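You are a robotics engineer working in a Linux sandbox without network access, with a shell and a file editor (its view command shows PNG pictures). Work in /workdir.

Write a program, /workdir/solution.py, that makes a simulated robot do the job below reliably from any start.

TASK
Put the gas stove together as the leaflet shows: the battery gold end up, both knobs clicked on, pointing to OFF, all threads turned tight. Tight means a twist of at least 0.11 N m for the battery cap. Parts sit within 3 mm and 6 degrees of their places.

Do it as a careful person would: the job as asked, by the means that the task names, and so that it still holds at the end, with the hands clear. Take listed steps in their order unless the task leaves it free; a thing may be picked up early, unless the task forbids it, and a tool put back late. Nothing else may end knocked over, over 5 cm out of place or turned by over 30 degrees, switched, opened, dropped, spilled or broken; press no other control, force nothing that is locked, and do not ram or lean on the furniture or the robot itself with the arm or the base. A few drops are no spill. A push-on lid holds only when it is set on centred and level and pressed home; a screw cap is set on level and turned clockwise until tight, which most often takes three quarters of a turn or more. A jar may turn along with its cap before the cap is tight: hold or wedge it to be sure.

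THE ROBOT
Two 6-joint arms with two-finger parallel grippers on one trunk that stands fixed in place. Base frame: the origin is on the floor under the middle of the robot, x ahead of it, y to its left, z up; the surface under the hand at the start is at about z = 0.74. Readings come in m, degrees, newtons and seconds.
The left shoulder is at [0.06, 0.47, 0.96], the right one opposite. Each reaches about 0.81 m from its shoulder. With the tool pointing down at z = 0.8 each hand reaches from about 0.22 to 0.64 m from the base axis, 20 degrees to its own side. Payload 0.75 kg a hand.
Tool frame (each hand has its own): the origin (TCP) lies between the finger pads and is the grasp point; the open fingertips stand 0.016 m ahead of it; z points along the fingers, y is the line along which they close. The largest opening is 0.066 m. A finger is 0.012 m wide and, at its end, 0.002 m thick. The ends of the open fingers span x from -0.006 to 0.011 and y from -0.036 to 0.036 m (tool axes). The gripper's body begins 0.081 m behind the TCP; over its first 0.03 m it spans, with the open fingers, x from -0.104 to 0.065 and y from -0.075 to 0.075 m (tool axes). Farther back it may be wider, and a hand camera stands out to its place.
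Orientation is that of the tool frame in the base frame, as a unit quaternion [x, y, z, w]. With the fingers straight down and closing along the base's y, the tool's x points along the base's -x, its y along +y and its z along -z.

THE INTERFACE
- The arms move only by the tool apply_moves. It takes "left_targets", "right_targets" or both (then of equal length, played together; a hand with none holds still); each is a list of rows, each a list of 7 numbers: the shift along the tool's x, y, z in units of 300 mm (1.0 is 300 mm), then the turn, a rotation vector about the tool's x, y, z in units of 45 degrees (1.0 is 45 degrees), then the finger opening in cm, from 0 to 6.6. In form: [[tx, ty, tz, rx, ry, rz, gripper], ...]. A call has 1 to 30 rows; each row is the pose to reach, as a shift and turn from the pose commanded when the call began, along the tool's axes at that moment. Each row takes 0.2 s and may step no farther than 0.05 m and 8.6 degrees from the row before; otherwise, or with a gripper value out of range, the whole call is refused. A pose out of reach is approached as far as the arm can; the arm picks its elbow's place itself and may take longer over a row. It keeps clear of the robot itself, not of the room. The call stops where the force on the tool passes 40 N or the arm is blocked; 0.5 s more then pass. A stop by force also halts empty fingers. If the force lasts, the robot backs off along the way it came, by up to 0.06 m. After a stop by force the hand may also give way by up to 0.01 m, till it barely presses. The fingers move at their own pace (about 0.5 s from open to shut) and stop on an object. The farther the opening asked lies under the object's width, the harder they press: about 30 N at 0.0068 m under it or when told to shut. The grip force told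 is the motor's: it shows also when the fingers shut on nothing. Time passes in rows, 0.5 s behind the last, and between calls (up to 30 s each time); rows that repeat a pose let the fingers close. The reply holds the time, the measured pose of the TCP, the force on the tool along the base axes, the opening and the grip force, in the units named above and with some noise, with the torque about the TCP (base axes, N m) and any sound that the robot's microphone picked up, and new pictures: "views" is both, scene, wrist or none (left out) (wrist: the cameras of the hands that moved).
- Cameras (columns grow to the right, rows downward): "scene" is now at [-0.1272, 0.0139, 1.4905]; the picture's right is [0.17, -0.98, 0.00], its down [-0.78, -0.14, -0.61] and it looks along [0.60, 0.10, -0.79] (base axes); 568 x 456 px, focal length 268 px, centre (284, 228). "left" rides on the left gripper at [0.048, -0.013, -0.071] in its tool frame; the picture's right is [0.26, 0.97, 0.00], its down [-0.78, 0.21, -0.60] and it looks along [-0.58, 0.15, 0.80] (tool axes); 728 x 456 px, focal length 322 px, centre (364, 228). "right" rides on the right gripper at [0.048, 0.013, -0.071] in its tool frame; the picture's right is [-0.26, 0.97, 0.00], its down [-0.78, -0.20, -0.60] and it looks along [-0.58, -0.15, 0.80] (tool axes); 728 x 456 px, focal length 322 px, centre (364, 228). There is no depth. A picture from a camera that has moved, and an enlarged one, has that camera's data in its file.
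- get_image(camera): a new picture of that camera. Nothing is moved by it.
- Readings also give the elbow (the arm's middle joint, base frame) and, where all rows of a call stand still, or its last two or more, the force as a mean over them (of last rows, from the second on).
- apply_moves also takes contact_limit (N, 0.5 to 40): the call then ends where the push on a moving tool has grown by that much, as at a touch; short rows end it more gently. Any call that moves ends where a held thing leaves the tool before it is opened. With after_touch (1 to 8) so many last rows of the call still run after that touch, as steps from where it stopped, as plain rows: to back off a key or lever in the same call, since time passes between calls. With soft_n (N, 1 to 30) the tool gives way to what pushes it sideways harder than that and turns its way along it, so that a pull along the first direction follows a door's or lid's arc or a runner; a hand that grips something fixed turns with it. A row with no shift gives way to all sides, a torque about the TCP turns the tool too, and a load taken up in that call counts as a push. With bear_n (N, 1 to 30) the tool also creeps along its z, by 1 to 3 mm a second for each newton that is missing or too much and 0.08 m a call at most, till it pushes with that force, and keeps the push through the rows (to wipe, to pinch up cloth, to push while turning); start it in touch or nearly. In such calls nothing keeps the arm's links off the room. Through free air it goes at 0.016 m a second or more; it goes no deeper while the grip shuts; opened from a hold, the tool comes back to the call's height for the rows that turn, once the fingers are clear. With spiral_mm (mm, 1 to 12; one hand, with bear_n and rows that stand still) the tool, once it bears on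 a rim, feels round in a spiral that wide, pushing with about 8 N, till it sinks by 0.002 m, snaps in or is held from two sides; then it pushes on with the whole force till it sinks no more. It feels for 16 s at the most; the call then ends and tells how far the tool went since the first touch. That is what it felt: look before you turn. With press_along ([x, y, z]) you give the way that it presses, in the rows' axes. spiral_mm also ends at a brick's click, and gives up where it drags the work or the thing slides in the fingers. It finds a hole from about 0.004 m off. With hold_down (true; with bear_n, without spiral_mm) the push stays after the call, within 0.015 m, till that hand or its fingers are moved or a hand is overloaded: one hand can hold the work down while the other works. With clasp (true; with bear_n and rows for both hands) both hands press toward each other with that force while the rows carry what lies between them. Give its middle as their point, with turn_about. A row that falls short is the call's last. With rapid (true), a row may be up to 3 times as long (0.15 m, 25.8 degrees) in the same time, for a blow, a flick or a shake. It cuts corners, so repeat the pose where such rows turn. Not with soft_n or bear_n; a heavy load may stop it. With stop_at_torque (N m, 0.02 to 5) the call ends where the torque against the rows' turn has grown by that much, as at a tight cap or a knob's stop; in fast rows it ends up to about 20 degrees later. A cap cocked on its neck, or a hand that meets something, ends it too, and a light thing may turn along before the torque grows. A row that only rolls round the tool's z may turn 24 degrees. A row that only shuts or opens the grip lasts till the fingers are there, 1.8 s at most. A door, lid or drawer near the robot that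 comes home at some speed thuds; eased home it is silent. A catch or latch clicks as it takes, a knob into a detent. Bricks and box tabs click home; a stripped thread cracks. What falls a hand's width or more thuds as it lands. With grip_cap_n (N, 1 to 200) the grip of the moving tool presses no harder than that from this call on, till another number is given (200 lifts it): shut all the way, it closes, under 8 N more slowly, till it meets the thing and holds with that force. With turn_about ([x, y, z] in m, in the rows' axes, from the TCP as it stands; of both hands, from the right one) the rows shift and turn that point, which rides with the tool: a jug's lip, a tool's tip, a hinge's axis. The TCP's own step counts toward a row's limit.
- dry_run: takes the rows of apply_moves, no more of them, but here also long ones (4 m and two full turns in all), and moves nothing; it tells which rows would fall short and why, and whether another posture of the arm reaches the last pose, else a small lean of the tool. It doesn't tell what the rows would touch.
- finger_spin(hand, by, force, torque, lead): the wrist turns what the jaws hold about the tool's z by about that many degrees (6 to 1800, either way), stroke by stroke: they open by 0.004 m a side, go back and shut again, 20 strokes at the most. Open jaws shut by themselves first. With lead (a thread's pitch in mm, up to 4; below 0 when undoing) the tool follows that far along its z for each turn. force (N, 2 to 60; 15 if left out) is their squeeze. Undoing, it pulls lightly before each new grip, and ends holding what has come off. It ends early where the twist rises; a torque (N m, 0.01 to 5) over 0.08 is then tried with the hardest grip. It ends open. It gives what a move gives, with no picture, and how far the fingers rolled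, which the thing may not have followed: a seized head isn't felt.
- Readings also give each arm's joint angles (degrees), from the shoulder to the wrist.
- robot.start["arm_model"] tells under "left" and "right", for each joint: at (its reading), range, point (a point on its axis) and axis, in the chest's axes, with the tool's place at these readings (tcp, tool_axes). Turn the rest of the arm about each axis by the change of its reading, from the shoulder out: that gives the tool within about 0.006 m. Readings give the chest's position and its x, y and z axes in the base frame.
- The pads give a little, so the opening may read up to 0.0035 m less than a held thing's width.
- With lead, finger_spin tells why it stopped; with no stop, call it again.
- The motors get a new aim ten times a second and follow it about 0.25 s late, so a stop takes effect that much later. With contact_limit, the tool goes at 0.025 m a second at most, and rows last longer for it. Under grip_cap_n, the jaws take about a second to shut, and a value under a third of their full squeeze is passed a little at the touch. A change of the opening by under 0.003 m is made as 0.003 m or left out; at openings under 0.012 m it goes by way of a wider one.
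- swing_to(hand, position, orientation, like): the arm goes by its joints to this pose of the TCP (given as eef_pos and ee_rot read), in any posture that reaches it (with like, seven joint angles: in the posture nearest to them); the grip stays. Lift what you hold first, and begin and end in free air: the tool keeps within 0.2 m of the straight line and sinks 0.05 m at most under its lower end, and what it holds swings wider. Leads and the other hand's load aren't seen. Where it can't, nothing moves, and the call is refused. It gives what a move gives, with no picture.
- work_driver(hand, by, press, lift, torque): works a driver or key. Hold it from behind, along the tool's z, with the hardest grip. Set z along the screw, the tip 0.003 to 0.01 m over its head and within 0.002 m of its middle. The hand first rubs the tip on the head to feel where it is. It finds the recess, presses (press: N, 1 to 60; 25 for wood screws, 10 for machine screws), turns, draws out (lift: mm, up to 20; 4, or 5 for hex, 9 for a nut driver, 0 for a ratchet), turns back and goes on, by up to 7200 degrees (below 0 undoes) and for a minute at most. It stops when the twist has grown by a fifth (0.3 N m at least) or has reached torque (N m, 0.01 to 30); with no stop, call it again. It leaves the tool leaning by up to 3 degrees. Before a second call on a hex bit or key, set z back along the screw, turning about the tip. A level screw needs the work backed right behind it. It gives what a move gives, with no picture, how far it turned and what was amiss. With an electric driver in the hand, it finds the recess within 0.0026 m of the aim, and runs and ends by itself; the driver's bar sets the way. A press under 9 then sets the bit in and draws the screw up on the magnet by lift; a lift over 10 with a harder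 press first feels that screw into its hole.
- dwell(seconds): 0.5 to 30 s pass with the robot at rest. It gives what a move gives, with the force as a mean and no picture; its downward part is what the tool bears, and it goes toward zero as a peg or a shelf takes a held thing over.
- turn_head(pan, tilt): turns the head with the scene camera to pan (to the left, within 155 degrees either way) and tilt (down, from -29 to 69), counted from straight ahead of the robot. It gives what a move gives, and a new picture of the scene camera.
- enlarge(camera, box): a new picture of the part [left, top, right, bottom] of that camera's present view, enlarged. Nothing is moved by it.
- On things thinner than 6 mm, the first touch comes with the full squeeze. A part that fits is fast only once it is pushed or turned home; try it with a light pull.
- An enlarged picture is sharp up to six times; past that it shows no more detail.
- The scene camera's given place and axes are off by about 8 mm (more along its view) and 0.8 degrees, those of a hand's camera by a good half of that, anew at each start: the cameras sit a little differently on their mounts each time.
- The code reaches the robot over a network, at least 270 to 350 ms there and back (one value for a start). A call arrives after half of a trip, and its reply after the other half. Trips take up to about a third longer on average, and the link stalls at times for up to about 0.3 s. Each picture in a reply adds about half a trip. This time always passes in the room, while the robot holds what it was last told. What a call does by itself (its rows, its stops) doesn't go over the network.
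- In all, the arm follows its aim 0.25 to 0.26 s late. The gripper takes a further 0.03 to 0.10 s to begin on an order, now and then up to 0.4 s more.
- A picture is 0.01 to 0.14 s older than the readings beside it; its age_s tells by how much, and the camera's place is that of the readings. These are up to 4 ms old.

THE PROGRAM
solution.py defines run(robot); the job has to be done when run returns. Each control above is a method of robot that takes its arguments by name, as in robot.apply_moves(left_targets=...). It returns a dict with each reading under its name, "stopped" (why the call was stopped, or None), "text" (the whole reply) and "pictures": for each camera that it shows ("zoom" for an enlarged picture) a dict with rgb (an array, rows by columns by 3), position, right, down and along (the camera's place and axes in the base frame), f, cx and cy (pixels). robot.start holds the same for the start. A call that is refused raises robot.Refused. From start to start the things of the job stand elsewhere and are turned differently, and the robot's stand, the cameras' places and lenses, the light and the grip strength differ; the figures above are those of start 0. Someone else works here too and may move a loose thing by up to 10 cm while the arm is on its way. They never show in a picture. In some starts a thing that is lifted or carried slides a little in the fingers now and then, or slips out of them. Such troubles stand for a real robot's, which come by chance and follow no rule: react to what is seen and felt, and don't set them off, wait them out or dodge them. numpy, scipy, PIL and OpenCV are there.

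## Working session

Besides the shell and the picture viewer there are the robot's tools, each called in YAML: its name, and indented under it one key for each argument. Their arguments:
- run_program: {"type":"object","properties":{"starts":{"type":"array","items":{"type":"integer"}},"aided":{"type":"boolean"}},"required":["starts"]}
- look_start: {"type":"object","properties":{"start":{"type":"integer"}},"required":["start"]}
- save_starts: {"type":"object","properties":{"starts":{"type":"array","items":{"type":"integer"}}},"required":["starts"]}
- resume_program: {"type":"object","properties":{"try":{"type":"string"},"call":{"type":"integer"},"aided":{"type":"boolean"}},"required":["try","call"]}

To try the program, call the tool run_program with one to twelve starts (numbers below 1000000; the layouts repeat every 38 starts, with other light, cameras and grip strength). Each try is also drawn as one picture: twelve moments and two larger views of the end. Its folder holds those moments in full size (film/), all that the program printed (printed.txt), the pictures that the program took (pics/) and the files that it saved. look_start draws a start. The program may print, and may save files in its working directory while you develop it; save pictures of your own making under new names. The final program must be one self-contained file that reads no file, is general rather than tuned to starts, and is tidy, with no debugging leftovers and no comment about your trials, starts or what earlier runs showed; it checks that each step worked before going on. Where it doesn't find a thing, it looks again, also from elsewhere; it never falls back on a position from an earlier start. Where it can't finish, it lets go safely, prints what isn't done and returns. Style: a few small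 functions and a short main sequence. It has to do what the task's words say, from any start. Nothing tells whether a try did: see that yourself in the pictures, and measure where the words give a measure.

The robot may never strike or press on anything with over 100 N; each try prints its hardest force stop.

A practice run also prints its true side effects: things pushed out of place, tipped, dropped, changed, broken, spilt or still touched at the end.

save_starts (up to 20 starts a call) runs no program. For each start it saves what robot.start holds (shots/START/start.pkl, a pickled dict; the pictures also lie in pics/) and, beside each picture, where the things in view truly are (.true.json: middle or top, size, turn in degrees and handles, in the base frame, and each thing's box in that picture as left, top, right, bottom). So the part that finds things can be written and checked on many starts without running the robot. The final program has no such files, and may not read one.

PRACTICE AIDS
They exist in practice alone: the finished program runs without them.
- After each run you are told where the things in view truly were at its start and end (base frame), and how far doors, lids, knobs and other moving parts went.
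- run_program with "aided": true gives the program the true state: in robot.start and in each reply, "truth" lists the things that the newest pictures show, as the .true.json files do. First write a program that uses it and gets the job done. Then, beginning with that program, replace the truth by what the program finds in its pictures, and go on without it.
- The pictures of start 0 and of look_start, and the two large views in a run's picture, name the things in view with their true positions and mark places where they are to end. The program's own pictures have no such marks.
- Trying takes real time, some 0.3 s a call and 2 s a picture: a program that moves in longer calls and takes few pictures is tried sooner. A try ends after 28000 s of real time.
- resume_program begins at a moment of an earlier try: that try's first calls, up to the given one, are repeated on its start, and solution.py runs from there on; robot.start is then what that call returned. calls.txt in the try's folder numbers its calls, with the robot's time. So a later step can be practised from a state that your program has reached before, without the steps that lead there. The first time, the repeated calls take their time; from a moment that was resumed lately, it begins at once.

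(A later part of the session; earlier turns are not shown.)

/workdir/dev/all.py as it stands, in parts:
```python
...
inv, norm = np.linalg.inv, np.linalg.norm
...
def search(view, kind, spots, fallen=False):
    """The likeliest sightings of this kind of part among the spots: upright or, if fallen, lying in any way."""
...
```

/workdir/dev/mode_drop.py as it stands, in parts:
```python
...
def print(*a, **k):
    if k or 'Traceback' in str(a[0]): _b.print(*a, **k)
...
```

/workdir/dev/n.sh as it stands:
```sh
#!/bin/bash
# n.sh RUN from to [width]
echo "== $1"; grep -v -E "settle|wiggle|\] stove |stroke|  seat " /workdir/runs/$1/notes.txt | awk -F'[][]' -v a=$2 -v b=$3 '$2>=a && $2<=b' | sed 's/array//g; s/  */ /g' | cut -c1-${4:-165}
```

resume_program:
  try: "019_start103"
  call: 69

```text
start 103: the program ran to its end; ended at 531 s after 210 calls; force stops 0; side effects: none; picture: runs/022_start103/film.png
truly, at the start (base frame, m): drip ring middle [0.496, -0.53, 0.748], turned 89.0 degrees; large burner base middle [0.299, -0.309, 0.752], turned -77.0 degrees; large flame ring middle [0.335, -0.45, 0.749], turned 160.0 degrees; large burner cap middle [0.297, -0.218, 0.748], turned 9.0 degrees; pan support middle [0.716, -0.469, 0.772], turned -27.0 degrees; drip ring middle [0.515, 0.39, 0.748], turned -120.0 degrees; small burner base middle [0.355, 0.494, 0.752], turned -139.0 degrees; small flame ring middle [0.331, 0.356, 0.749], turned 150.0 degrees; small burner cap middle [0.328, 0.135, 0.748], turned -106.0 degrees; pan support middle [0.796, 0.388, 0.772], turned -117.0 degrees; igniter battery middle [0.277, -0.107, 0.765], turned 78.0 degrees; stove knob middle [0.346, -0.054, 0.754], turned -3.0 degrees; stove knob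 middle [0.318, 0.066, 0.754], turned -105.0 degrees; battery cap middle [0.336, -0.145, 0.752], turned -80.0 degrees; gas stove middle [0.515, -0.011, 0.785], turned -90.0 degrees
truly, at the end (base frame, m): drip ring middle [0.496, -0.53, 0.748], turned 89.0 degrees; large burner base middle [0.299, -0.309, 0.752], turned -77.0 degrees; large flame ring middle [0.335, -0.45, 0.749], turned 160.0 degrees; large burner cap middle [0.297, -0.218, 0.748], turned 9.0 degrees; pan support middle [0.716, -0.469, 0.772], turned -27.0 degrees; drip ring middle [0.515, 0.39, 0.748], turned -120.0 degrees; small burner base middle [0.355, 0.494, 0.752], turned -139.0 degrees; small flame ring middle [0.331, 0.356, 0.749], turned 150.0 degrees; small burner cap middle [0.328, 0.135, 0.748], turned -106.0 degrees; pan support middle [0.796, 0.388, 0.772], turned -117.0 degrees; igniter battery middle [0.585, -0.002, 0.805], turned 60.0 degrees; stove knob middle [0.346, -0.054, 0.754], turned -3.0 degrees; stove knob middle [0.318, 0.066, 0.754], turned -105.0 degrees; battery cap middle [0.585, -0.002, 0.822], turned 179.0 degrees
battery: stopped in row 14 (left hand): the held thing left the tool; the commanded pose is now the measured one
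Stopped, as enough. Not done: drip ring, drip ring, large base, small base, large flame ring, small flame ring, large burner cap, small burner cap, pan support, pan support, knob, knob
```

```bash
cd /workdir; dev/n.sh 022_start103 69 215 150 | head -40; grep stroke runs/022_start103/notes.txt | tail -4 | sed 's/  */ /g'; grep "\] stove" runs/022_start103/notes.txt
```

```text
== 022_start103
[69] STOPPED stopped in row 14 (left hand): the held thing left the tool; the commanded pose is now the measured one
[69] TROUBLE battery stopped in row 14 (left hand): the held thing left the tool; the commanded pose is now the measured one
[77] leads [(([446.56, -45.77, 824.14]), 1, 0.98, 56)]
[79] trace battery [446.56 -45.77 824.14] [(([437.08, -45.19, 835.04]), 0, 0.84, 98)]
[81] trace battery [ 276.21 -106.4 765.51] [(([437.08, -45.19, 835.04]), 0, 0.84, 98)]
[81] at [437.08 -45.15 835.04] 0.0
[81] plan battery right direct 4.6 (0, 0, 0) 38 [437.08 -45.15 810.04] 0 [582.83 5.38 780. ] 0
[83] inspect battery 0.93 [ 0.11 0.32 -0.72] turn [ 0.02 -0.01 -0. ]
[91] gripped 0.025 [-0.52 0.25 -1.31]
[93] held 0.98 [-0.2 -0.29 0.42] [-0.4 -0.05 -0. ]
[93] onto 0.97 [ 0.07 -0.67 0.07]
[99] down [ 0.68 0.28 -0.17] [-2.5 -1.8 1.6]
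[100] down [ 0.74 -0.24 3.85] [0.8 1.2 2.4]
[106] sits battery 0.88 [-0.96 -0.58 -0.01] lean 0.61 turn 0.0 18.3 -13.72
[109] plan battery cap left direct 3.3 (0, 0, 0) 38 [ 335.82 -141.7 740. ] 0 [582.83 5.38 810. ] 0
[111] inspect battery cap 0.93 [-0.69 -0.88 1.73] turn [ 0.01 -0.02 0. ]
[122] gripped 0.0398 [ 0.61 -0.88 3.99]
[124] held 0.86 [ 1.62 0.49 -0.57] [-0.02 -0.49 0. ]
[124] onto 0.73 [-0.37 -0.26 -0.52]
[131] down [ 1. -1.71 8.22] [ 0.6 -1.3 2.1]
[260] stroke 728 [-1.51 -0.37 3.05] [ 3.8 -3.9 0.6] 0.07 0.0398 []
[261] stroke 756 [-0.75 0.3 2.98] [-13.9 10.1 1.2] 0.09 0.0398 []
[268] stroke 784 [-0.76 -1.4 4.95] [ 5.9 -5.7 0. ] 0.21 0.0398 []
[269] stroke 812 [-0.09 -1.28 5.14] [-11.7 7.6 0.2] 0.48 0.0398 []
[54] stove 0.83 [-0.14 -0.02  0.  ] 0.0014
[77] stove 0.8 [-0.14  0.    0.  ] 0.0041
[109] stove 0.82 [-0.17 -0.03  0.  ] 0.0105
```

```bash
cd /workdir; awk -F'[][]' '$2>=112' runs/022_start103/notes.txt | sed 's/  */ /g' | cut -c1-90 | awk 'NR<=26 || /sits|TROUB/'; grep -h "\] stove" runs/020_start*/notes.txt | python -c "
import sys,re,numpy as np
v=[np.array(re.search(r'stove \S+ \[([^\]]*)',l)[1].split(),float) for l in sys.stdin]; print(np.sort(np.linalg.norm(v,axis=1))[::-1][:8])"
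```

```text
[115] settle 3 [-0.22 0.23 0.12]
[116] settle 1 [-0.3 -1.03 6.84]
[118] settle 2 [1.43 0.42 3.45]
[121] settle 3 [ 0.5 -0.49 4.27]
[122] gripped 0.0398 [ 0.61 -0.88 3.99]
[124] held 0.86 [ 1.62 0.49 -0.57] [-0.02 -0.49 0. ]
[124] onto 0.73 [-0.37 -0.26 -0.52]
[124] seat [-0.37 -0.26 -0.52]
[126] settle 2 [ 1.65 -1.92 7.88]
[130] settle 4 [ 0.93 -0.87 5.55]
[131] down [ 1. -1.71 8.22] [ 0.6 -1.3 2.1]
[133] wiggle 0.002 [ 1.57 -0.26 5.13] [ 2.9 -1.3 0.8]
[135] wiggle 0.003 [ 1.41 -2.02 5.51] [10.6 -8.3 -1.5]
[137] wiggle 0.0045 [ 2.8 -1.76 4.91] [ 9.2 -8.9 -1.6]
[139] settle 2 [ 0.16 -1.67 5.47]
[140] wiggle peck [3.83 0.76 8.56] [ 1. -3.4 2.4]
[142] settle 2 [0.53 0.05 3.7 ]
[143] wiggle peck [-2.42 -0.84 5.35] [-2.6 2.4 1.7]
[145] settle 2 [ 0.88 -1.87 8.59]
[146] wiggle peck [0.89 2.74 5.64] [ 1.3 -2.2 1.5]
[148] settle 2 [0.95 1.32 6.59]
[149] wiggle peck [ 1.39 -2.84 7.08] [0.6 0.4 1.4]
[151] settle 2 [-0.31 -0.46 3.9 ]
[152] wiggle peck [-0.61 0.47 6.47] [-0.4 -1.1 2. ]
[154] settle 2 [-0.04 0.16 6.71]
[155] wiggle peck [ 1.45 -0.06 3.3 ] [-2.6 1.5 2.9]
[275] sits battery cap 1.0 [ 0.4 -0.47 -0. ] lean 0.12 turn -0.0 37.63 22.47
[0.41484937 0.3764306  0.36878178 0.36138622 0.36013886 0.33015148
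 0.30066593 0.30016662]
```

```bash
cd /workdir; ls; wc -l src/*.py; cat build.sh; ls runs 2>/dev/null | tail -5
```

```text
__pycache__
build.sh
dev
pics
runs
shots
solution.py
src
src_bak1
src_bak2
src_bak3
src_bak4
src_bak5
src_bak6
start0
  164 src/1_geometry.py
  218 src/2_shapes.py
  204 src/3_pictures.py
   94 src/3b_search.py
  147 src/4_arm.py
  312 src/5_bench.py
  306 src/6_handling.py
 1445 total
#!/bin/bash
cd /workdir; cat $(ls src/*.py | LC_ALL=C sort) > dev/all.py; cat dev/all.py dev/wrap.py $1 > solution.py; python -m py_compile solution.py
020_start108
020_start109
020_start110
021_start103
022_start103
```

```bash
cd /workdir; cat src/6_handling.py
```

```text
# ---------------------------------------------------------------- handling

def holding(arm, hold):
    return max(hold.width - 0.0055, 0.0005) < arm.width < hold.width + 0.003


def inspect(bench, part, plan):
    """The part's pose as the hand sees it from close by."""
    arm, shape = plan.arm, part.kind.shape
    arm.grip = OPEN
    bench.travel(arm, plan.source @ viewing(plan.grip, shape))
    view = arm.look()
    seen = match(view, part.kind, plan.source, 0.012, 0.0045, 0.1 if lean(plan.source) > 3 else 0.005)
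    note("  inspect", part.name, seen.share, (seen.pose - plan.source)[:3, 3] * 1e3, "turn", np.degrees(untwist(inv(plan.source) @ seen.pose)[3:]))
    show(view, shape, seen.pose)
    if seen.share < 0.5 or abs(heading(inv(plan.source) @ seen.pose)) > 15:
        raise Trouble("it is no longer as it was seen")
    return steadied(seen.pose)


def pick(part, plan):
    """Closes the fingers on the part and notes how it lies in them."""
    arm, hold, depth = plan.arm, plan.hold, depth_of(plan.grip, part.kind.shape)

    def short(distance):
        return part.pose @ shift(*distance * outward(plan.grip)) @ plan.grip

    arm.grip, arm.snapped = hold.opening, False
    arm.move(short(depth + 0.012), step=0.015)
    arm.settle(short(depth + 0.004), 0.0013)
    arm.settle(short(0.004), 0.0015, 1)
    arm.settle(short(0), 0.0013, 2)
    if norm((arm.pose - short(0))[:3, 3]) > 0.0025:
        arm.settle(short(0), 0.002, 3)
    if norm((arm.pose - short(0))[:3, 3]) > 0.005:
        raise Trouble("something is in the fingers' way")
    arm.set_grip(hold.width - 0.009, grip_cap_n=200)
    note("  gripped", arm.width, (arm.pose - short(0))[:3, 3] * 1e3)
    if not holding(arm, hold):
        raise Trouble("the fingers did not close on it")
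    held, middle = inv(arm.pose) @ part.pose, turn("z", hold.angle) @ shift(hold.along, hold.across)
    arm.held = shift(y=(inv(plan.grip) @ middle - held @ middle)[1, 3]) @ held


def sight_held(arm, view, shape):
    """Corrects the part's pose in the fingers by the picture; tells how well the part is seen there."""
    expected, span = arm.pose @ arm.held, np.arange(-0.009, 0.0091, 0.0015)
    slack = [0.002, 0.002, 0.002, 0.04, 0.04, 0.03 * (shape in (KNOB, SUPPORT))]
    pose, share = refine(view, shape.outline, [expected], np.zeros((1, 3)), slack)
    if share < 0.8:
        tips = arm.pose @ shift(0.004, 0, 0.012)
        poses = [tips @ turn("y", pitch) @ turn("x", bank) @ inv(tips) @ expected
                 for pitch in (0, -5, 5, -10, 10, -16, 16) for bank in (0, -3, 3, -8, 8)]
        other, better = refine(view, shape.outline, poses, grid(span, [0], span) @ arm.pose[:3, :3].T, slack)
        pose, share = (other, better) if better > share + 0.15 else (pose, share)
    note("  held", share, (inv(expected) @ pose)[:3, 3] * 1e3, np.degrees(untwist(inv(expected) @ pose)[3:]))
    show(view, shape, pose)
    if share > 0.35:
        arm.held = inv(arm.pose) @ pose
    return share


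def sight_seat(bench, view, seat, onto=None):
    """The seat's pose as this view has it, from the holes and rims of the hob and from what the part goes onto."""
    marks = moved(inv(seat) @ bench.stove, STOVE_EDGES)
    if not onto:
        return fit(view, lambda eye: marks, seat, [0.0007, 0.0007, 0.0004, 0.001, 0.001, 0.002], (6, 4, 2, 2))[0]
    foot, span = (0, 0, HOB + onto[1] - seat[2, 3]), np.arange(-0.0045, 0.0046, 0.0015)
    marks = marks[view.shows(carry(seat, marks[:, :3]))]
    pose, share = refine(view, lambda eye: np.vstack([marks, placed(onto[0], foot, eye)]), [seat],
                         grid(span, span, (-0.003, -0.0015, 0, 0.0015, 0.003)), [0.002, 0.002, 0.001] + [0.005] * 3)
    note("  onto", share, (pose - seat)[:3, 3] * 1e3)
    return shift(*(pose - seat)[:3, 3]) @ seat if share > 0.35 and apart(pose, seat) < 0.0055 else sight_seat(bench, view, seat)


def present(bench, part, arm, target, depth):
    """Brings the held part over the target and looks how it lies in the fingers; gives the view past it."""
    bench.travel(arm, shift(z=depth + 0.012) @ target @ inv(arm.held), part)
    view = arm.look()
    sight_held(arm, view, part.kind.shape)
    if not part.kind.shape.wide:
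        view.hide(carry(arm.pose @ arm.held, part.kind.shape.edges[:, :3]))
    return view


def feel_in(arm, goal, enough):
    """Lowers the part to the goal; while it stands on a rim, circles and then pecks round. Tells whether it got there."""
    def height():
        return arm.pose[2, 3] - goal[2, 3]

    arm.move(shift(z=-0.002) @ goal, step=0.002)
    note("  down", (arm.pose - goal)[:3, 3] * 1e3, arm.force)
    for radius in (0.002, 0.003, 0.0045):
        if height() > enough:
            arm.move(*[shift(*point) @ goal for point in circle(0, 0, max(height() - 0.004, -0.002), radius, 10)[:, :3]])
            arm.move(shift(z=-0.002) @ goal, step=0.002)
            note("  wiggle", radius, (arm.pose - goal)[:3, 3] * 1e3, arm.force)
    for x, y in circle(0, 0, 0, 0.0023, 6)[[0, 3, 1, 4, 2, 5], :2]:
        if height() > enough:
            arm.settle(shift(x, y, height() + 0.003) @ goal, 0.001, 2)
            arm.move(shift(x, y, -0.002) @ goal, step=0.002)
            note("  wiggle peck", (arm.pose - goal)[:3, 3] * 1e3, arm.force)
    return height() < enough


def insert(bench, part, plan):
    """Puts the held part into its seat, and in the middle of its play if it is stacked; gives the tool's pose there."""
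    arm, kind = plan.arm, part.kind
    depth, target = kind.entry - kind.rest, shift(z=kind.rest - kind.seat) @ plan.target
    for _ in range(2):
        view = present(bench, part, arm, target, depth)
        goal = sight_seat(bench, view, target, kind.onto) @ inv(arm.held)
        note("  seat", (goal @ arm.held - target)[:3, 3] * 1e3)
        arm.settle(shift(z=depth + 0.006) @ goal, 0.0012, 2)
        arm.settle(shift(z=depth + 0.003) @ goal, 0.0008, 4)
        levels = [depth - 0.008, 0] if depth > 0.0105 else [0]
        if all(feel_in(arm, shift(z=level) @ goal, min(depth / 2, 0.004)) for level in levels) or kind.shape.wide:
            if kind.shape in FLAMES + CAPS:
                goal = sight_seat(bench, view, target) @ inv(arm.held)
                arm.settle(shift(z=arm.pose[2, 3] + 0.001 - goal[2, 3]) @ goal, 0.0006, 3)
                note("  centred", (arm.pose - goal)[:3, 3] * 1e3, arm.force)
            return goal
    raise Trouble("it does not go in")


def put_down(bench, part, plan, pose):
    arm = plan.arm
    goal = sight_seat(bench, present(bench, part, arm, pose, 0.004), pose) @ inv(arm.held)
    arm.settle(shift(z=0.006) @ goal, 0.0015, 2)
    arm.move(shift(z=-0.002) @ goal, step=0.002)
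    note("  put", (arm.pose - goal)[:3, 3] * 1e3, arm.force)
    part.pose = pose
    let_go(part, plan)


def let_go(part, plan):
    arm, shape = plan.arm, part.kind.shape
    arm.move(arm.pose)
    grip, arm.held = inv(arm.held), None
    arm.set_grip(plan.hold.opening)
    frame = arm.pose @ inv(grip)
    arm.move(frame @ shift(*(depth_of(grip, shape) + 0.005) * outward(grip)) @ grip, step=0.008)
    arm.grip = OPEN
    arm.move(frame @ viewing(grip, shape))


def click_on(arm, goal):
    """Presses the knob on, harder and harder and giving way sideways, until it is heard to snap."""
    for depth in np.arange(0.005, 0.05, 0.003):
        if arm.snapped or norm(arm.force) > 35:
            break
        goal = shift(*0.0001 * arm.force[:2]) @ goal
        arm.move(shift(z=-depth) @ goal, step=0.003)
        note("  press", (arm.pose - goal)[:3, 3] * 1e3, arm.force, heard(arm.reply))
    return arm.snapped


def tighten(plan, goal):
    """Screws the battery cap down stroke by stroke, until the twist has risen well over what tight needs."""
    arm, grip, cap = plan.arm, inv(plan.arm.held), goal @ plan.arm.held
    middle, centre = bearing(arm.side, cap[:3, 3]), shift(*cap[:3, 3])
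    half = max(a for a in range(15, 61, 5)
               if a == 15 or all(strain(arm.side, centre @ turn("z", middle + b) @ grip) < np.inf for b in (a, -a)))
    start, turned_by, twists = middle + wrap(heading(cap) - middle), 0, [0]

    def at(angle, press=0.0):
        height = max(centre[2, 3] - HOB - PITCH * turned_by / 360, 0)
        return shift(*centre[:2, 3], HOB + height - press) @ turn("z", angle) @ grip

    while turned_by < 1500:
        arm.set_grip(0, grip_cap_n=28)
        stroke = np.arange(start, middle - half, -4.0)[1:]
        for angles in np.array_split(stroke, 1 + len(stroke) // 10) if len(stroke) else []:
            arm.move(*[at(angle, 0.002) for angle in angles])
            turned_by += 4 * len(angles)
            note("  stroke", turned_by, ((arm.pose @ inv(grip))[:3, 3] - [*centre[:2, 3], HOB]) * 1e3, arm.force, arm.torque, arm.width, heard(arm.reply))
            twists.append(arm.torque)
            if min(twists[-2:]) > TIGHT or twists[-1] > 1.6 * TIGHT:
                return True
        arm.move(arm.pose)
        arm.set_grip(plan.hold.opening)
        start, grip = middle + half, plan.grip
        arm.move(*[at(angle) for angle in np.linspace(middle - half, start, 9)])
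        arm.settle(at(start), 0.0015, 2)
    return False


def sits(bench, name, seat):
    """Whether the head camera sees a part of this name level and the right way up in the seat."""
    kind, view = KINDS[name], bench.head_view(seat[:3, 3])
    seat = sight_seat(bench, view, seat)
    seen = match(view, kind, seat, 0.009, tilt=0.1, floor=kind.sunk)
    flipped = match(view, kind, seat @ kind.shape.resting(tip=180), 0.009, 0.0075)
    note("  sits", name, seen.share, (seen.pose - seat)[:3, 3] * 1e3, "lean", lean(seen.pose), "turn", wrap(heading(seen.pose) - heading(seat)), seen.evidence, flipped.evidence)
    show(view, kind.shape, seen.pose, kind.sunk)
    head_check(bench, kind, seat)
    return (seen.share > 0.6 and seen.evidence > max(flipped.evidence - 5, 5) and apart(seen.pose, seat) < 0.0027
            and np.radians(lean(seen.pose)) * kind.shape.radius < 0.0016 and abs(wrap(heading(seen.pose) - heading(seat))) < 6)


def at_seat(part, seat):
    aligned = part.kind.shape is not KNOB or abs(wrap(heading(part.pose) - heading(seat))) < 5
    return apart(part.pose, seat) < 0.005 and lean(part.pose) < 10 and aligned


def in_place(bench, part, seat):
    """Whether the part is fitted as it lies, mishap or not."""
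    shape = part.kind.shape
    return at_seat(part, seat) and (part.fast or shape not in (LID, KNOB)) and (shape is KNOB or sits(bench, part.name, seat))


def next_carry(bench, part, seat):
    """What to carry next, and how: the part or, if no hand can get at it, a neighbour, elsewhere on the table."""
    plan = bench.route(part, seat)
    if plan:
        return part, plan
    for other in sorted(bench.parts, key=lambda other: apart(other.pose, part.pose)):
        if other is not part and not other.fitted and apart(other.pose, part.pose) < 0.07 + other.kind.shape.radius:
            spots = [halt for halt in bench.halts(other) if halt[2, 3] < TABLE + 0.001 and apart(halt, part.pose) > 0.12]
            for spot in sorted(spots, key=lambda spot: apart(spot, other.pose))[:4]:
                plan = bench.route(other, spot)
                if plan and plan.direct:
                    return other, plan._replace(direct=False)
    raise Trouble("no hand can get at it")


def advance(bench, part, plan):
    """Carries the part once: into its seat, or to a spot from which it can be got there."""
    arm, shape = plan.arm, part.kind.shape
    bench.failures.append((part.name, arm, plan.hold, plan.tilt))
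    part.pose = inspect(bench, part, plan)
    pick(part, plan)
    try:
        if not plan.direct:
            put_down(bench, part, plan, plan.target)
        elif shape in (LID, KNOB) and at_seat(part, plan.target):
            goal, arm.snapped = arm.pose, part.fast
        else:
            part.fast = False
            goal = insert(bench, part, plan)
    except Trouble:
        if arm.held is not None and holding(arm, plan.hold):
            put_down(bench, part, plan, part.pose)
        raise
    if plan.direct:
        part.pose = plan.target
        part.fast = tighten(plan, goal) if shape is LID else shape is not KNOB or click_on(arm, goal)
        let_go(part, plan)
        part.fitted = part.fast and sits(bench, part.name, plan.target)
        if not part.fitted:
            raise Trouble("it does not sit right" if part.fast else "it is not fast")
    bench.failures.pop()


def retreat(arm):
    """Opens the fingers and lifts the hand clear."""
    for _ in range(3):
        try:
            arm.held = None
            arm.set_grip(min(arm.width + 0.014, OPEN))
            return arm.move(shift(z=np.clip(0.93 - arm.pose[2, 3], 0, 0.05)) @ arm.pose, step=0.01)
        except Trouble:
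            continue


def fit_part(bench, name, place):
    """Does one step of the leaflet, with a new look and a new try after each mishap."""
    before, part, mishap = bench.overlook(), None, False
    for _ in range(14):
        try:
            if mishap and part in bench.parts:
                bench.trace(part, place, before)
            seat, mishap = bench.seat(name, place), False
            part = bench.find(name, seat)
            if not part:
                break
            if in_place(bench, part, seat):
                part.pose, part.fitted = seat, True
            else:
                part, plan = next_carry(bench, part, seat)
                advance(bench, part, plan)
            if part.fitted:
                return
        except Trouble as trouble:
            mishap = True
            print(f"{name}: {trouble}")
            note("TROUBLE", name, trouble)
            for arm in bench.arms:
                retreat(arm)
    raise Trouble(f"the {name} could not be {'fitted' if part else 'found'}")


def run(robot):
    bench, steps = Bench(robot), list(STEPS)
    try:
        bench.find_stove()
        while steps:
            fit_part(bench, *steps[0])
            steps.pop(0)
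        print("The stove is put together.")
    except Trouble as trouble:
        for arm in bench.arms:
            retreat(arm)
        print(f"Stopped, as {trouble}. Not done:", ", ".join(name for name, _ in steps))
```

```bash
cd /workdir; cat src/4_arm.py src/5_bench.py
```

```text
# ---------------------------------------------------------------- arms

FRICTION = np.array([0.21, 0.7, 0.35, 0.12, 0.03, 0.25])     # degrees by which a moving joint trails its aim


class Arm:
    """One arm, driven in true poses: its joint offsets, sag and friction are made up for."""

    def __init__(self, robot, side):
        self.robot, self.side = robot, side
        self.offsets, self.mount_error, self.trail = np.zeros((3, 6))
        self.grip, self.droop, self.sightings, self.fingertips = OPEN, np.zeros(3), [], None
        self.held = None                # the pose of the part in the fingers, in the tool's frame
        self.snapped = False
        self.take(robot.start)
        self.mount = inv(self.read) @ camera_pose(robot.start["pictures"][side])
        self.anchor()

    def take(self, reply):
        self.reply = reply
        self.read = shift(*reply[self.side + "_eef_pos"])
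        self.read[:3, :3] = Rotation.from_quat(reply[self.side + "_ee_rot"]).as_matrix()
        self.joints = inverse(self.side, self.read)
        self.width = reply[self.side + "_width"]
        self.force = np.array(reply[self.side + "_wrist_force"])
        self.torque = reply[self.side + "_wrist_torque"][2]
        self.snapped |= "snap" in reply["text"].partition("heard:")[2]

    @property
    def pose(self):
        return forward(self.side, self.joints + self.offsets)

    def sag(self, q):
        reach = forward(self.side, q) @ [0, 0, -0.1, 1]
        return np.array([0, 2.3 * norm(reach[:2] - shoulder(self.side)[:2]), 0.6, 0, 0.1, 0])

    def anchor(self):
        """An absolute command to stay, after which the arm's aim is known again."""
        self.aim, self.wanted = forward(self.side, self.joints - self.sag(self.joints)), self.joints
        try:
            self.take(self.robot.swing_to(hand=self.side, position=self.aim[:3, 3].tolist(),
                                          orientation=Rotation.from_matrix(self.aim[:3, :3]).as_quat().tolist()))
            self.adrift = False
        except self.robot.Refused:
            self.adrift = True

    def send(self, aims, **options):
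        """Plays the aims, 30 at a time."""
        for first in range(0, len(aims), 30):
            steps = [untwist(inv(self.aim) @ aim) for aim in aims[first:first + 30]]
            rows = [[*map(float, s[:3] / 0.3), *map(float, np.degrees(s[3:]) / 45), 100 * self.grip] for s in steps]
            self.take(self.robot.apply_moves(**{self.side + "_targets": rows}, **options))
            self.aim = aims[first:first + 30][-1]
            if self.reply["stopped"]:
                note("STOPPED", self.reply["stopped"])
                self.aim, self.wanted = self.read, self.joints
                raise Trouble(self.reply["stopped"])
            if "out of reach" in self.reply["text"]:
                note("OUT OF REACH", self.reply["text"][-200:])
                self.anchor()
                raise Trouble("a pose was out of reach")

    def move(self, *goals, step=0.035, angle=7.0, rest=0, learn=0.0, **options):
        """Straight from goal to goal; the share learn of the miss at the end is made up for from then on."""
        aims, pose = [self.aim], shift(*self.droop) @ forward(self.side, self.wanted + self.offsets)
        for goal in goals:
            for pose in [eased(self.side, T) for T in between(pose, goal, step, angle)]:
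                q = inverse(self.side, shift(*-self.droop) @ pose) - self.offsets
                self.trail, self.wanted = np.clip(self.trail + 4 * (q - self.wanted), -FRICTION, FRICTION), q
                aims += between(aims[-1], forward(self.side, q - self.sag(q) + self.trail), 0.048, 8.4)
        self.send(aims[1:] + aims[-1:] * rest, **options)
        self.droop = np.clip(self.droop + learn * (self.pose - pose)[:3, 3], -0.012, 0.012)

    def settle(self, goal, within=0.001, tries=4):
        """Goes to a goal close by and mends the miss."""
        for _ in range(tries):
            self.move(goal, step=0.008, angle=3, learn=0.6)
            if norm((self.pose - goal)[:3, 3] * [1, 1, 0.5]) < within:
                break
        note("  settle", _ + 1, (self.pose - goal)[:3, 3] * 1e3)

    def set_grip(self, width, **options):
        self.grip = max(width, 0.0)
        self.send([self.aim] * 3, **options)

    def look(self, with_fingers=False):
        picture = self.robot.get_image(camera=self.side)["pictures"][self.side]
        view = View(picture, self.pose @ self.mount @ twist(self.mount_error))
        for side in () if with_fingers else (1, -1):
            knuckle = grid((-0.022, 0.027), side * (self.width / 2 + np.array([0, 0.038])), (-0.05, -0.037))
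            for points in finger(self.width, side, (-0.0005, 0.055)), knuckle:
                view.hide(carry(self.pose, points))
        return view


def parked(side):
    return tool((0.30, 0.47 * SIDE[side], 1.13))


def sight_fingers(arm, view):
    """Measures where the camera sits from the open fingers in its picture."""
    edges = np.vstack([finger_edges(1), finger_edges(-1)])
    nominal = view.pose @ inv(arm.mount)
    fits = [fit(view, lambda eye: edges, nominal @ shift(*offset), [0.005] * 3 + [0.003] * 3, (20, 10, 5, 3, 2))
            for offset in grid((-0.005, 0, 0.005), (-0.003, 0.003), (-0.006, 0, 0.006))]
    pose, _, share = max(fits, key=lambda result: result[2])
    note("fingers", arm.side, share, untwist(inv(nominal) @ pose)[:3] * 1e3)
    if share > 0.6:
        arm.fingertips = list(carry(inv(view.pose) @ pose, (0.004, 0, 0.016)))


def sight_stove(arm, stove):
    view = arm.look()
    pose, information, share, holes = locate_stove(view, stove, 0.055)
    note("  hob", holes, share, (pose - stove)[:3, 3] * 1e3)
    trusted = holes >= 3 or holes >= 1 and share > 0.45
    if trusted:
        about_tool = inv(pose) @ arm.pose
        play = [untwist(about_tool @ twist(v) @ inv(about_tool)) for v in np.diag([0.0005] * 3 + [0.0015] * 3)]
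        whiten = inv(np.linalg.cholesky(inv(information) + np.transpose(play) @ play))
        arm.sightings.append((arm.joints, inv(view.pose) @ pose, whiten))
    return trusted


def calibrate(arms, stove):
    """Joint offsets, camera mounts and the stove's place that explain what the hands' cameras saw."""
    def unpack(x):
        for k, arm in enumerate(arms):
            arm.offsets, arm.mount_error = x[12 * k:12 * k + 6], x[12 * k + 6:12 * k + 12]
        return shift(x[-3], x[-2], HOB) @ turn("z", x[-1])

    def misfit(x):
        placed, out = unpack(x), [(x - mean) / spread]
        for arm in arms:
            mount = arm.mount @ twist(arm.mount_error)
            if arm.fingertips:
                out.append((carry(mount, arm.fingertips) - (0.004, 0, 0.016)) / 0.0005)
            for q, seen, whiten in arm.sightings:
                out.append(whiten @ untwist(inv(forward(arm.side, q + arm.offsets) @ mount @ seen) @ placed))
        return np.concatenate(out)

    spread = np.r_[np.tile([1, 1, 1, 2, 2, 3] + [0.005] * 3 + [0.005] * 3, len(arms)), 0.02, 0.02, 1]
    mean = np.r_[np.zeros(12 * len(arms)), stove[:2, 3], heading(stove)]
    start = np.r_[np.concatenate([np.r_[arm.offsets, arm.mount_error] for arm in arms]), mean[-3:]]
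    return unpack(least_squares(misfit, start, x_scale=spread, loss="soft_l1", max_nfev=15).x)


# ---------------------------------------------------------------- the bench

class Part:
    def __init__(self, name, pose):
        self.name, self.kind, self.pose = name, KINDS[name], pose
        self.fast = self.fitted = False     # fast: clicked on or screwed tight


def on_hob(T):
    return shift(T[0, 3], T[1, 3], HOB) @ turn("z", heading(T))


def gripping(hold, tilt):
    """The tool's pose in the frame of the part that it holds."""
    half, t = (hold.high - hold.low) / 2, np.radians(tilt)
    back = np.clip((half - 0.005 * abs(np.sin(t))) / abs(np.cos(t)), 0.001, 0.008)
    return (turn("z", hold.angle) @ tool((hold.along, hold.across, hold.low + half), 0, tilt)
            @ turn("z", hold.bank) @ shift(-0.0039 + 0.076 * back, 0, back - 0.016))


def outward(grip):
    """The way in which the hand leaves a part, in the part's frame: along its axis unless it is held from the side."""
    return -grip[:3, 2] if abs(grip[2, 2]) < 0.4 else np.array([0, 0, -np.sign(grip[2, 2])])


def depth_of(grip, shape):
    """How far the fingers have to go that way to be clear of the part."""
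    return (shape.edges[:, :3] @ outward(grip)).max() - (carry(grip, finger(0, 1, [0])) @ outward(grip)).min()


def viewing(grip, shape):
    """The pose from which the hand looks at a part before it takes it and after it has let go."""
    away = 0.02 + shape.radius / 4
    return shift(*away * outward(grip)) @ grip @ shift(z=-away)


Plan = namedtuple("Plan", "arm hold tilt grip source target direct")


class Bench:
    """The arms, the stove and the parts, as far as they are known."""

    def __init__(self, robot):
        self.robot, self.parts, self.failures = robot, [], []
        self.arms = [Arm(robot, side) for side in SIDE]
        self.overview, self.stove = robot.start["pictures"]["scene"], None
        self.eye = None                 # the head camera's pose, as it is to the stove

    def find_stove(self):
        """Finds the stove with the head camera, and sets the arms and all cameras right by it."""
        for arm in self.arms:
            arm.move(parked(arm.side))
        for tilt in (None, 52, 45, 60):
            if tilt:
                self.overview = self.robot.turn_head(pan=0, tilt=tilt)["pictures"]["scene"]
            view = table_view(self.robot, self.overview, camera_pose(self.overview))
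            seen, _, _, holes = locate_stove(view, shift(0.5, 0, HOB), 0.4)
            if holes >= 6:
                break
        else:
            raise Trouble("the stove is not in sight")
        self.stove = on_hob(seen)
        for arm, burners in zip(self.arms, (BURNERS, BURNERS[::-1])):
            self.survey(arm, carry(self.stove, np.pad(burners, ((0, 0), (0, 1)))))
        self.eye = self.stove @ inv(seen) @ view.pose

    def survey(self, arm, burners):
        """Looks at the near and the far burner from several sides to learn how the arm and its camera are off."""
        for far, back, up, swing, tilt in ((0, 0.12, 0.17, 0, 0), (0, 0.10, 0.11, 50, 0), (0, 0.10, 0.11, -50, 0),
                                           (0, 0.11, 0.05, 0, 40), (0, 0.07, 0.20, 20, -15), (0, 0.10, 0.07, -25, 15),
                                           (0, 0.08, 0.08, 25, 5), (1, 0.16, 0.10, 0, 25), (1, 0.10, 0.06, 15, 42),
                                           (1, 0.12, 0.07, -25, 35)):
            burner = burners[far]
            azimuth = bearing(arm.side, burner) + swing
            arm.move(tool(burner + carry(turn("z", azimuth), (-back, 0, up)), azimuth, tilt), rest=1)
            if not arm.fingertips:
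                sight_fingers(arm, arm.look(with_fingers=True))
                self.stove = calibrate(self.arms, self.stove)
            if sight_stove(arm, self.stove):
                self.stove = calibrate(self.arms, self.stove)
        arm.move(shift(z=0.1) @ arm.pose, parked(arm.side))
        note(arm.side, len(arm.sightings), arm.offsets, arm.mount_error[:3] * 1e3, np.degrees(arm.mount_error[3:]), self.stove[:3, 3] * 1e3)

    def missing(self):
        names = [part.name for part in self.parts]
        return [name for name in KINDS if names.count(name) < sum(name == step for step, _ in STEPS)]

    def ground(self):
        """Spots on the hob and on the table round it, 3 mm apart."""
        x, y = grid(np.arange(-0.32, 0.48, 0.003), np.arange(-0.645, 0.65, 0.003)).T
        hob = (abs(x) < 0.135) & (abs(y) < 0.25)
        spots = carry(self.stove, np.c_[x, y, np.where(hob, 0, TABLE - HOB)])
        return spots[(hob | (x < 0.1) | (abs(y + 0.03) > 0.27)) & (spots[:, 0] > 0.19)]

    def take_stock(self, view, reach):
        """Adds the missing parts that the view shows upright on the table."""
        view.hide(grid((0.16, 0.182), (-0.6, 0.6), [0.83]))
        view.hide(carry(self.stove, grid((-0.135, 0.135), (-0.25, 0.25), (-0.06, 0))))
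        spots = self.ground()
        spots = spots[(spots[:, 2] < HOB - 0.01) & view.shows(spots + [0, 0, 0.02]) & (norm(spots - view.pose[:3, 3], axis=1) < reach)]
        found = [(seen, name) for name in self.missing() for seen in search(view, KINDS[name], spots) if seen.share > 0.6]
        for seen, name in sorted(found, key=lambda entry: -entry[0].evidence):
            if name in self.missing() and all(apart(seen.pose, part.pose) > 0.7 * (KINDS[name].shape.radius + part.kind.shape.radius)
                                              for part in self.parts):
                self.parts.append(Part(name, upright(seen.pose)))
                note("found", name, seen.share, seen.evidence, seen.pose[:3, 3] * 1e3)

    def seat(self, name, place):
        return self.stove @ shift(*place, KINDS[name].seat) @ turn("z", 45 * (KINDS[name].shape is SUPPORT))

    def head_view(self, point=None):
        """The head camera's enlarged picture of the point, or of the whole table, with both arms out of the way."""
        for arm in self.arms:
            self.park(arm)
        if point is None:
            return table_view(self.robot, self.overview, self.eye)
        u, v = View(self.overview, self.eye).pixel(point)
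        return View(self.robot.enlarge(camera="scene", box=[u - 47, v - 38, u + 47, v + 38])["pictures"]["zoom"], self.eye)

    def overlook(self):
        """The picture of the whole table. If it shows that the stove has been pushed, the stove is followed."""
        view = self.head_view()
        stove, _, share = fit(view, lambda eye: STOVE_EDGES, self.stove, [0.005, 0.005, 0, 0, 0, 0.02], (10, 6, 3, 2, 2))
        note("stove", share, (stove - self.stove)[:3, 3] * 1e3, heading(stove) - heading(self.stove))
        if share > 0.4 and norm(carry(stove - self.stove, HOLES), axis=1).max() > 0.0012:
            for part in self.parts:
                part.pose = stove @ inv(self.stove) @ part.pose if part.fitted else part.pose
            self.stove = on_hob(stove)
        return view

    def hand_view(self, point, shape):
        """The nearer hand's picture of a place, from as low as is safe."""
        arm = min(self.arms, key=lambda arm: norm(shoulder(arm.side) - point))
        azimuth = bearing(arm.side, point)
        for up in np.arange(0.04 + 1.3 * shape.radius + shape.height / 2, 0.3, 0.015):
            goal = eased(arm.side, tool(point + carry(turn("z", azimuth), (-0.2 * up, 0, up)), azimuth))
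            if self.clearance(carry(goal, hand_points(OPEN))) > 0.035:
                break
        arm.grip = OPEN
        self.travel(arm, goal)
        return arm.look()

    def trace(self, part, place, before):
        """Seeks a part after a mishap, however it lies: where the table looks changed since before, and where it was."""
        head = self.overlook()
        kind, shape, ground, seat = part.kind, part.kind.shape, self.ground(), self.seat(part.name, place)
        spots = np.vstack([ground + [0, 0, z] for z in np.arange(min(shape.radius - shape.height / 2, 0), 0.04, 0.012)])
        spots = spots[spots[:, 2] < HOB + 0.04 - shape.radius / 4][::1 + shape.wide]
        leads = [seen for near in head.changes(before, spots + [0, 0, shape.height / 2])
                 for seen in likeliest(kind, search(head, kind, spots[near], fallen=True), head)]
        note("leads", [(shape.bounds(s.pose)[0] * 1e3, round(lean(s.pose)), round(float(s.share), 2), round(s.evidence)) for s in leads])
        twins = [other.pose for other in self.parts if other is not part and other.kind.paint[0] == kind.paint[0]
                 and (other.name == part.name or not other.fitted)]
        found = list(leads)
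        for pose in [seen.pose for seen in leads] + [part.pose]:
            middle = shape.bounds(pose)[0]
            view = self.hand_view(middle - [0, 0, shape.height / 2], shape)
            close = (search(view, kind, spots[norm(spots[:, :2] - middle[:2], axis=1) < 0.035], fallen=True)
                     + search(view, kind, ground[norm(ground[:, :2] - middle[:2], axis=1) < 0.035])
                     + [match(view, kind, pose, 0.006, 0.0075, 0.15)])
            if apart(pose, seat) < 0.035:
                close.append(match(view, kind, seat, 0.006, 0.003, 0.1, kind.sunk, np.arange(24) * kind.period / 24))
            found += likeliest(kind, [seen for seen in close if all(apart(seen.pose, twin) > 0.015 for twin in twins)], view, head)
            note("trace", part.name, middle * 1e3, [(shape.bounds(s.pose)[0] * 1e3, round(lean(s.pose)), round(float(s.share), 2), round(s.evidence)) for s in found[len(leads):][-1:]])
            keep(view, part.name, spots[norm(spots[:, :2] - middle[:2], axis=1) < 0.035], seat)
        found = [seen for seen in found if seen.share > 0.55]
        if found:
            part.pose = steadied(max(found, key=evidence).pose)
            note("  at", shape.bounds(part.pose)[0] * 1e3, lean(part.pose))
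        else:
            self.parts.remove(part)

    def find(self, name, seat):
        """The loose part of this name that lies best for the seat, if any; one that is missing is sought first."""
        if name in self.missing():
            self.take_stock(self.head_view(), 2.0)
        for angle, arm in itertools.product((-65, -30, 10), self.arms):
            if name in self.missing():
                azimuth = angle * SIDE[arm.side]
                self.travel(arm, tool(carry(shift(*shoulder(arm.side)) @ turn("z", azimuth), (0.27, 0, 0.02)), azimuth, -12))
                self.take_stock(arm.look(), 0.5)
        side = np.sign(seat[1, 3] - self.stove[1, 3])
        return max((part for part in self.parts if part.name == name and not part.fitted), default=None,
                   key=lambda part: side * part.pose[1, 3] + (part.pose[2, 3] > TABLE + 0.02 or lean(part.pose) > 3))

    def clearance(self, points, *spared):
        """The least distance (over the last but one axis) of the points from all but the things at the spared places."""
        x, y, z = np.moveaxis(carry(inv(self.stove), points), -1, 0)
        gaps = [z + HOB - TABLE, np.maximum(points[..., 0] - 0.18, points[..., 2] - 0.83), 0.65 - y,
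                np.maximum.reduce([abs(x) - 0.135, abs(y) - 0.25, z]),
                np.maximum.reduce([0.18 + 0.3 * z - x, abs(y + 0.03) - 0.26, z - 0.2])]
        fixtures = [(WELL, 0.017, 0.012), ((0.1, -0.26), 0.02, -0.02)]
        fixtures += [(place, 0.01, 0.02) for place in BURNERS] + [(place, 0.003, 0.013) for place in STEMS]
        things = [(carry(self.stove, (*place, 0)), radius, HOB + height, False) for place, radius, height in fixtures]
        things += [(*part.kind.shape.bounds(part.pose), part.kind.shape is DRIP and lean(part.pose) < 3) for part in self.parts]
        for middle, radius, top, dish in things:
            if all(norm(middle[:2] - other[:2]) > 0.012 for other in spared):
                beside = np.hypot(points[..., 0] - middle[0], points[..., 1] - middle[1]) - radius
                gaps.append(np.maximum(abs(beside) - 0.003 if dish else beside, points[..., 2] - top))
        return np.minimum.reduce(gaps).min(-1)

    def stance(self, arm, part, grip, opening, pose, sweep):
        """The cost of the best way to hold the part at this pose, and the pose spun accordingly."""
        shape, period = part.kind.shape, part.kind.period
        first = 0 if period or lean(pose) > 3 else bearing(arm.side, pose[:3, 3]) - facing(pose @ grip)
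        frames = pose @ np.array([turn("z", first + angle) for angle in range(0, 360, period or 15)])
        tools = frames @ grip
        frames = frames[(tools[:, 2, 2] < -0.48) & (norm(tools[:, :3, 3] - HAND * tools[:, :3, 2] - shoulder(arm.side), axis=1) < 0.596)]
        if not len(frames):
            return np.inf, pose
        grips = [turn("z", -sweep) @ grip, turn("z", sweep) @ grip, shift(*0.03 * outward(grip)) @ grip, viewing(grip, shape)]
        points = np.vstack([carry(T, hand_points(opening)) for T in grips[1 - bool(sweep):2] + grips[3:]])
        room = self.clearance(carry_all(frames, points), shape.bounds(pose)[0], shape.bounds(part.pose)[0])
        costs = [(roll(arm.side, T) / 120) ** 2 + ((180 - lean(T)) / 40) ** 2 for T in frames @ grip] + 300 * np.maximum(0.012 - room, 0)
        best = np.inf, pose
        for k in np.argsort(costs):
            if room[k] > 0.002 and costs[k] < best[0]:
                cost = costs[k] + max(strain(arm.side, frames[k] @ T) for T in grips)
                best = min(best, (cost, frames[k]), key=lambda entry: entry[0])
        return best

    def halts(self, part):
        """Poses on the hob and on the table in which the part can be put down on its way, or turned up if it has fallen."""
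        shape, period = part.kind.shape, part.kind.period
        spots = [(x, y, 0) for x, y in grid((-0.09, -0.03), np.arange(-0.18, 0.19, 0.06))
                 if x - shape.radius > -0.132 and abs(y) + shape.radius < 0.245]
        spots += [(x, y, TABLE - HOB) for x, y in grid([-0.205], np.arange(-0.24, 0.25, 0.06)) if shape.radius < 0.04]
        spots += [(x, y, TABLE - HOB) for x, y in grid((-0.12, 0), (-0.45, -0.37, 0.37, 0.45))]
        dishes = [other.pose for other in self.parts if other.kind.shape is DRIP and other is not part]
        spots = [self.stove @ shift(*spot) for spot in spots]
        spin = np.degrees(np.arctan2(part.pose[2, 1], -part.pose[2, 0])) * bool(period)
        ways = [shape.resting(azimuth, tip, spin * bool(tip)) for tip in (0, 90, 180) if tip < lean(part.pose) + 35
                for azimuth in range(0, 360 if tip == 90 else period or 1, 60 if period == 360 else 45)]
        return [spot @ way for spot in spots if all(apart(spot, dish) > 0.066 for dish in dishes) for way in ways
                if self.clearance(carry(shift(z=0.012) @ spot @ way, shape.edges[:, :3]), shape.bounds(part.pose)[0]) > 0.0115]

    def route(self, part, seat):
        """The first carry of the easiest way to the seat, if any: straight there, or by way of halts and new holds."""
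        choices = [(arm, hold, tilt) for arm in self.arms for hold in part.kind.holds for tilt in hold.tilts]
        extra = [hold.cost + 0.8 * (hold.across * SIDE[arm.side] > 0.01) + 1.5 * self.failures.count((part.name, arm, hold, tilt))
                 for arm, hold, tilt in choices]
        grips = [gripping(hold, tilt) for _, hold, tilt in choices]

        def stances(pose, sweep=0):
            return [self.stance(arm, part, grip, hold.opening, pose, sweep) for (arm, hold, _), grip in zip(choices, grips)]

        table = [stances(part.pose), stances(seat, 20 * (part.kind.shape is LID))]
        if part.kind.shape is KNOB:         # only a hold on its bar keeps it pointing to OFF
            table[1] = [(np.inf if hold.cost else cost, pose) for (cost, pose), (_, hold, _) in zip(table[1], choices)]
        if min(take[0] for take in table[0]) < np.inf and min(take[0] + put[0] + more for take, put, more in zip(*table, extra)) > 5:
            table += [stances(halt) for halt in self.halts(part)]
        costs = np.array([[cost for cost, _ in row] for row in table])
        places = np.array([row[0][1][:2, 3] for row in table])
        legs = np.array([(row + costs + extra).min(1) for row in costs]) + norm(places[:, None] - places, axis=2)
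        onward = np.where(np.arange(len(table)) == 1, 0, np.inf)
        for _ in range(4):
            onward[2:] = 3 + (legs + onward).min(1)[2:]
        stop = (legs[0] + onward).argmin()
        if legs[0, stop] + onward[stop] == np.inf:
            return None
        k = (costs[0] + costs[stop] + extra).argmin()
        note("plan", part.name, choices[k][0].side, "direct" if stop == 1 else "relay", round(legs[0, stop] + onward[stop], 1), choices[k][1][:3], choices[k][2], table[0][k][1][:3, 3] * 1e3, round(lean(table[0][k][1])), table[stop][k][1][:3, 3] * 1e3, round(lean(table[stop][k][1])))
        return Plan(*choices[k], grips[k], table[0][k][1], table[stop][k][1], stop == 1)

    def park(self, arm):
        if apart(arm.pose, parked(arm.side)) > 0.03 or arm.pose[2, 3] < 1.1:
            self.glide(arm, parked(arm.side))

    def travel(self, arm, goal, part=None):
        self.park(self.arms[self.arms[0] is arm])
        self.glide(arm, goal, part)

    def course(self, arm, goal):
        """Poses on the way to the goal: round the leaflet, and turning the way that the wrist allows."""
        corners = [arm.pose, goal]
        for k, end in enumerate([arm.pose, goal]):
            x, y, _ = carry(inv(self.stove), end[:3, 3])
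            if x > 0.08 and abs(y) > 0.25 and apart(arm.pose, goal) > 0.15:
                corners.insert(1 if k == 0 else -1, shift(0.05 - x) @ end)
        path = [arm.pose]
        for A, B in zip(corners, corners[1:]):
            swing = roll(arm.side, B) + bearing(arm.side, B[:3, 3]) - roll(arm.side, A) - bearing(arm.side, A[:3, 3])
            unswung = shift(*B[:3, 3]) @ turn("z", -swing) @ shift(*-B[:3, 3]) @ B
            steps = between(A, unswung, min(0.025, max(apart(A, B), 0.001) * 10 / max(abs(swing), 1)), 7)
            path += [shift(*T[:3, 3]) @ turn("z", swing * (k + 1) / len(steps)) @ shift(*-T[:3, 3]) @ T
                     for k, T in enumerate(steps)]
        return path

    def glide(self, arm, goal, part=None):
        """Up, across and down to the goal. A part is carried low over what lies under it, so that it cannot fall far."""
        path, points, spared = self.course(arm, goal), hand_points(OPEN), []
        floor = np.array([T[2, 3] for T in path])
        if part:
            edges = part.kind.shape.edges
            points = np.vstack([hand_points(arm.width), carry(arm.held, edges[::1 + len(edges) // 120, :3])])
            spared, floor = [part.kind.shape.bounds(part.pose)[0]], np.r_[floor[0] + 0.02, np.full(len(path) - 2, floor.min()), floor[-1]]
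        rises = np.arange(0, 0.25, 0.005)
        cloud = carry_all([eased(arm.side, shift(z=z - T[2, 3]) @ T) for T, z in zip(path, floor)], points)
        room = np.array([self.clearance(cloud + [0, 0, rise + 0.004 * bool(part)], *spared) for rise in rises])
        aloft = self.clearance(cloud + np.maximum(HOB + 0.09 - cloud[..., 2:].min(1, keepdims=True), 0) * [0, 0, 1], *spared)
        tight = room < np.minimum(0.018, aloft - 0.002)
        heights = floor + ((rises + 0.005)[:, None] * tight).max(0)
        if part:
            heights = grey_closing(maximum_filter1d(heights, 3, mode="nearest"), 4, mode="nearest")
        else:
            heights = np.maximum(floor, min(max(heights[tight.any(0)], default=0), 1.0))
        arm.droop = np.zeros(3)
        arm.move(*[shift(z=z - T[2, 3]) @ T for T, z in zip(path, heights)], goal)
        if arm.adrift:
            arm.anchor()
```

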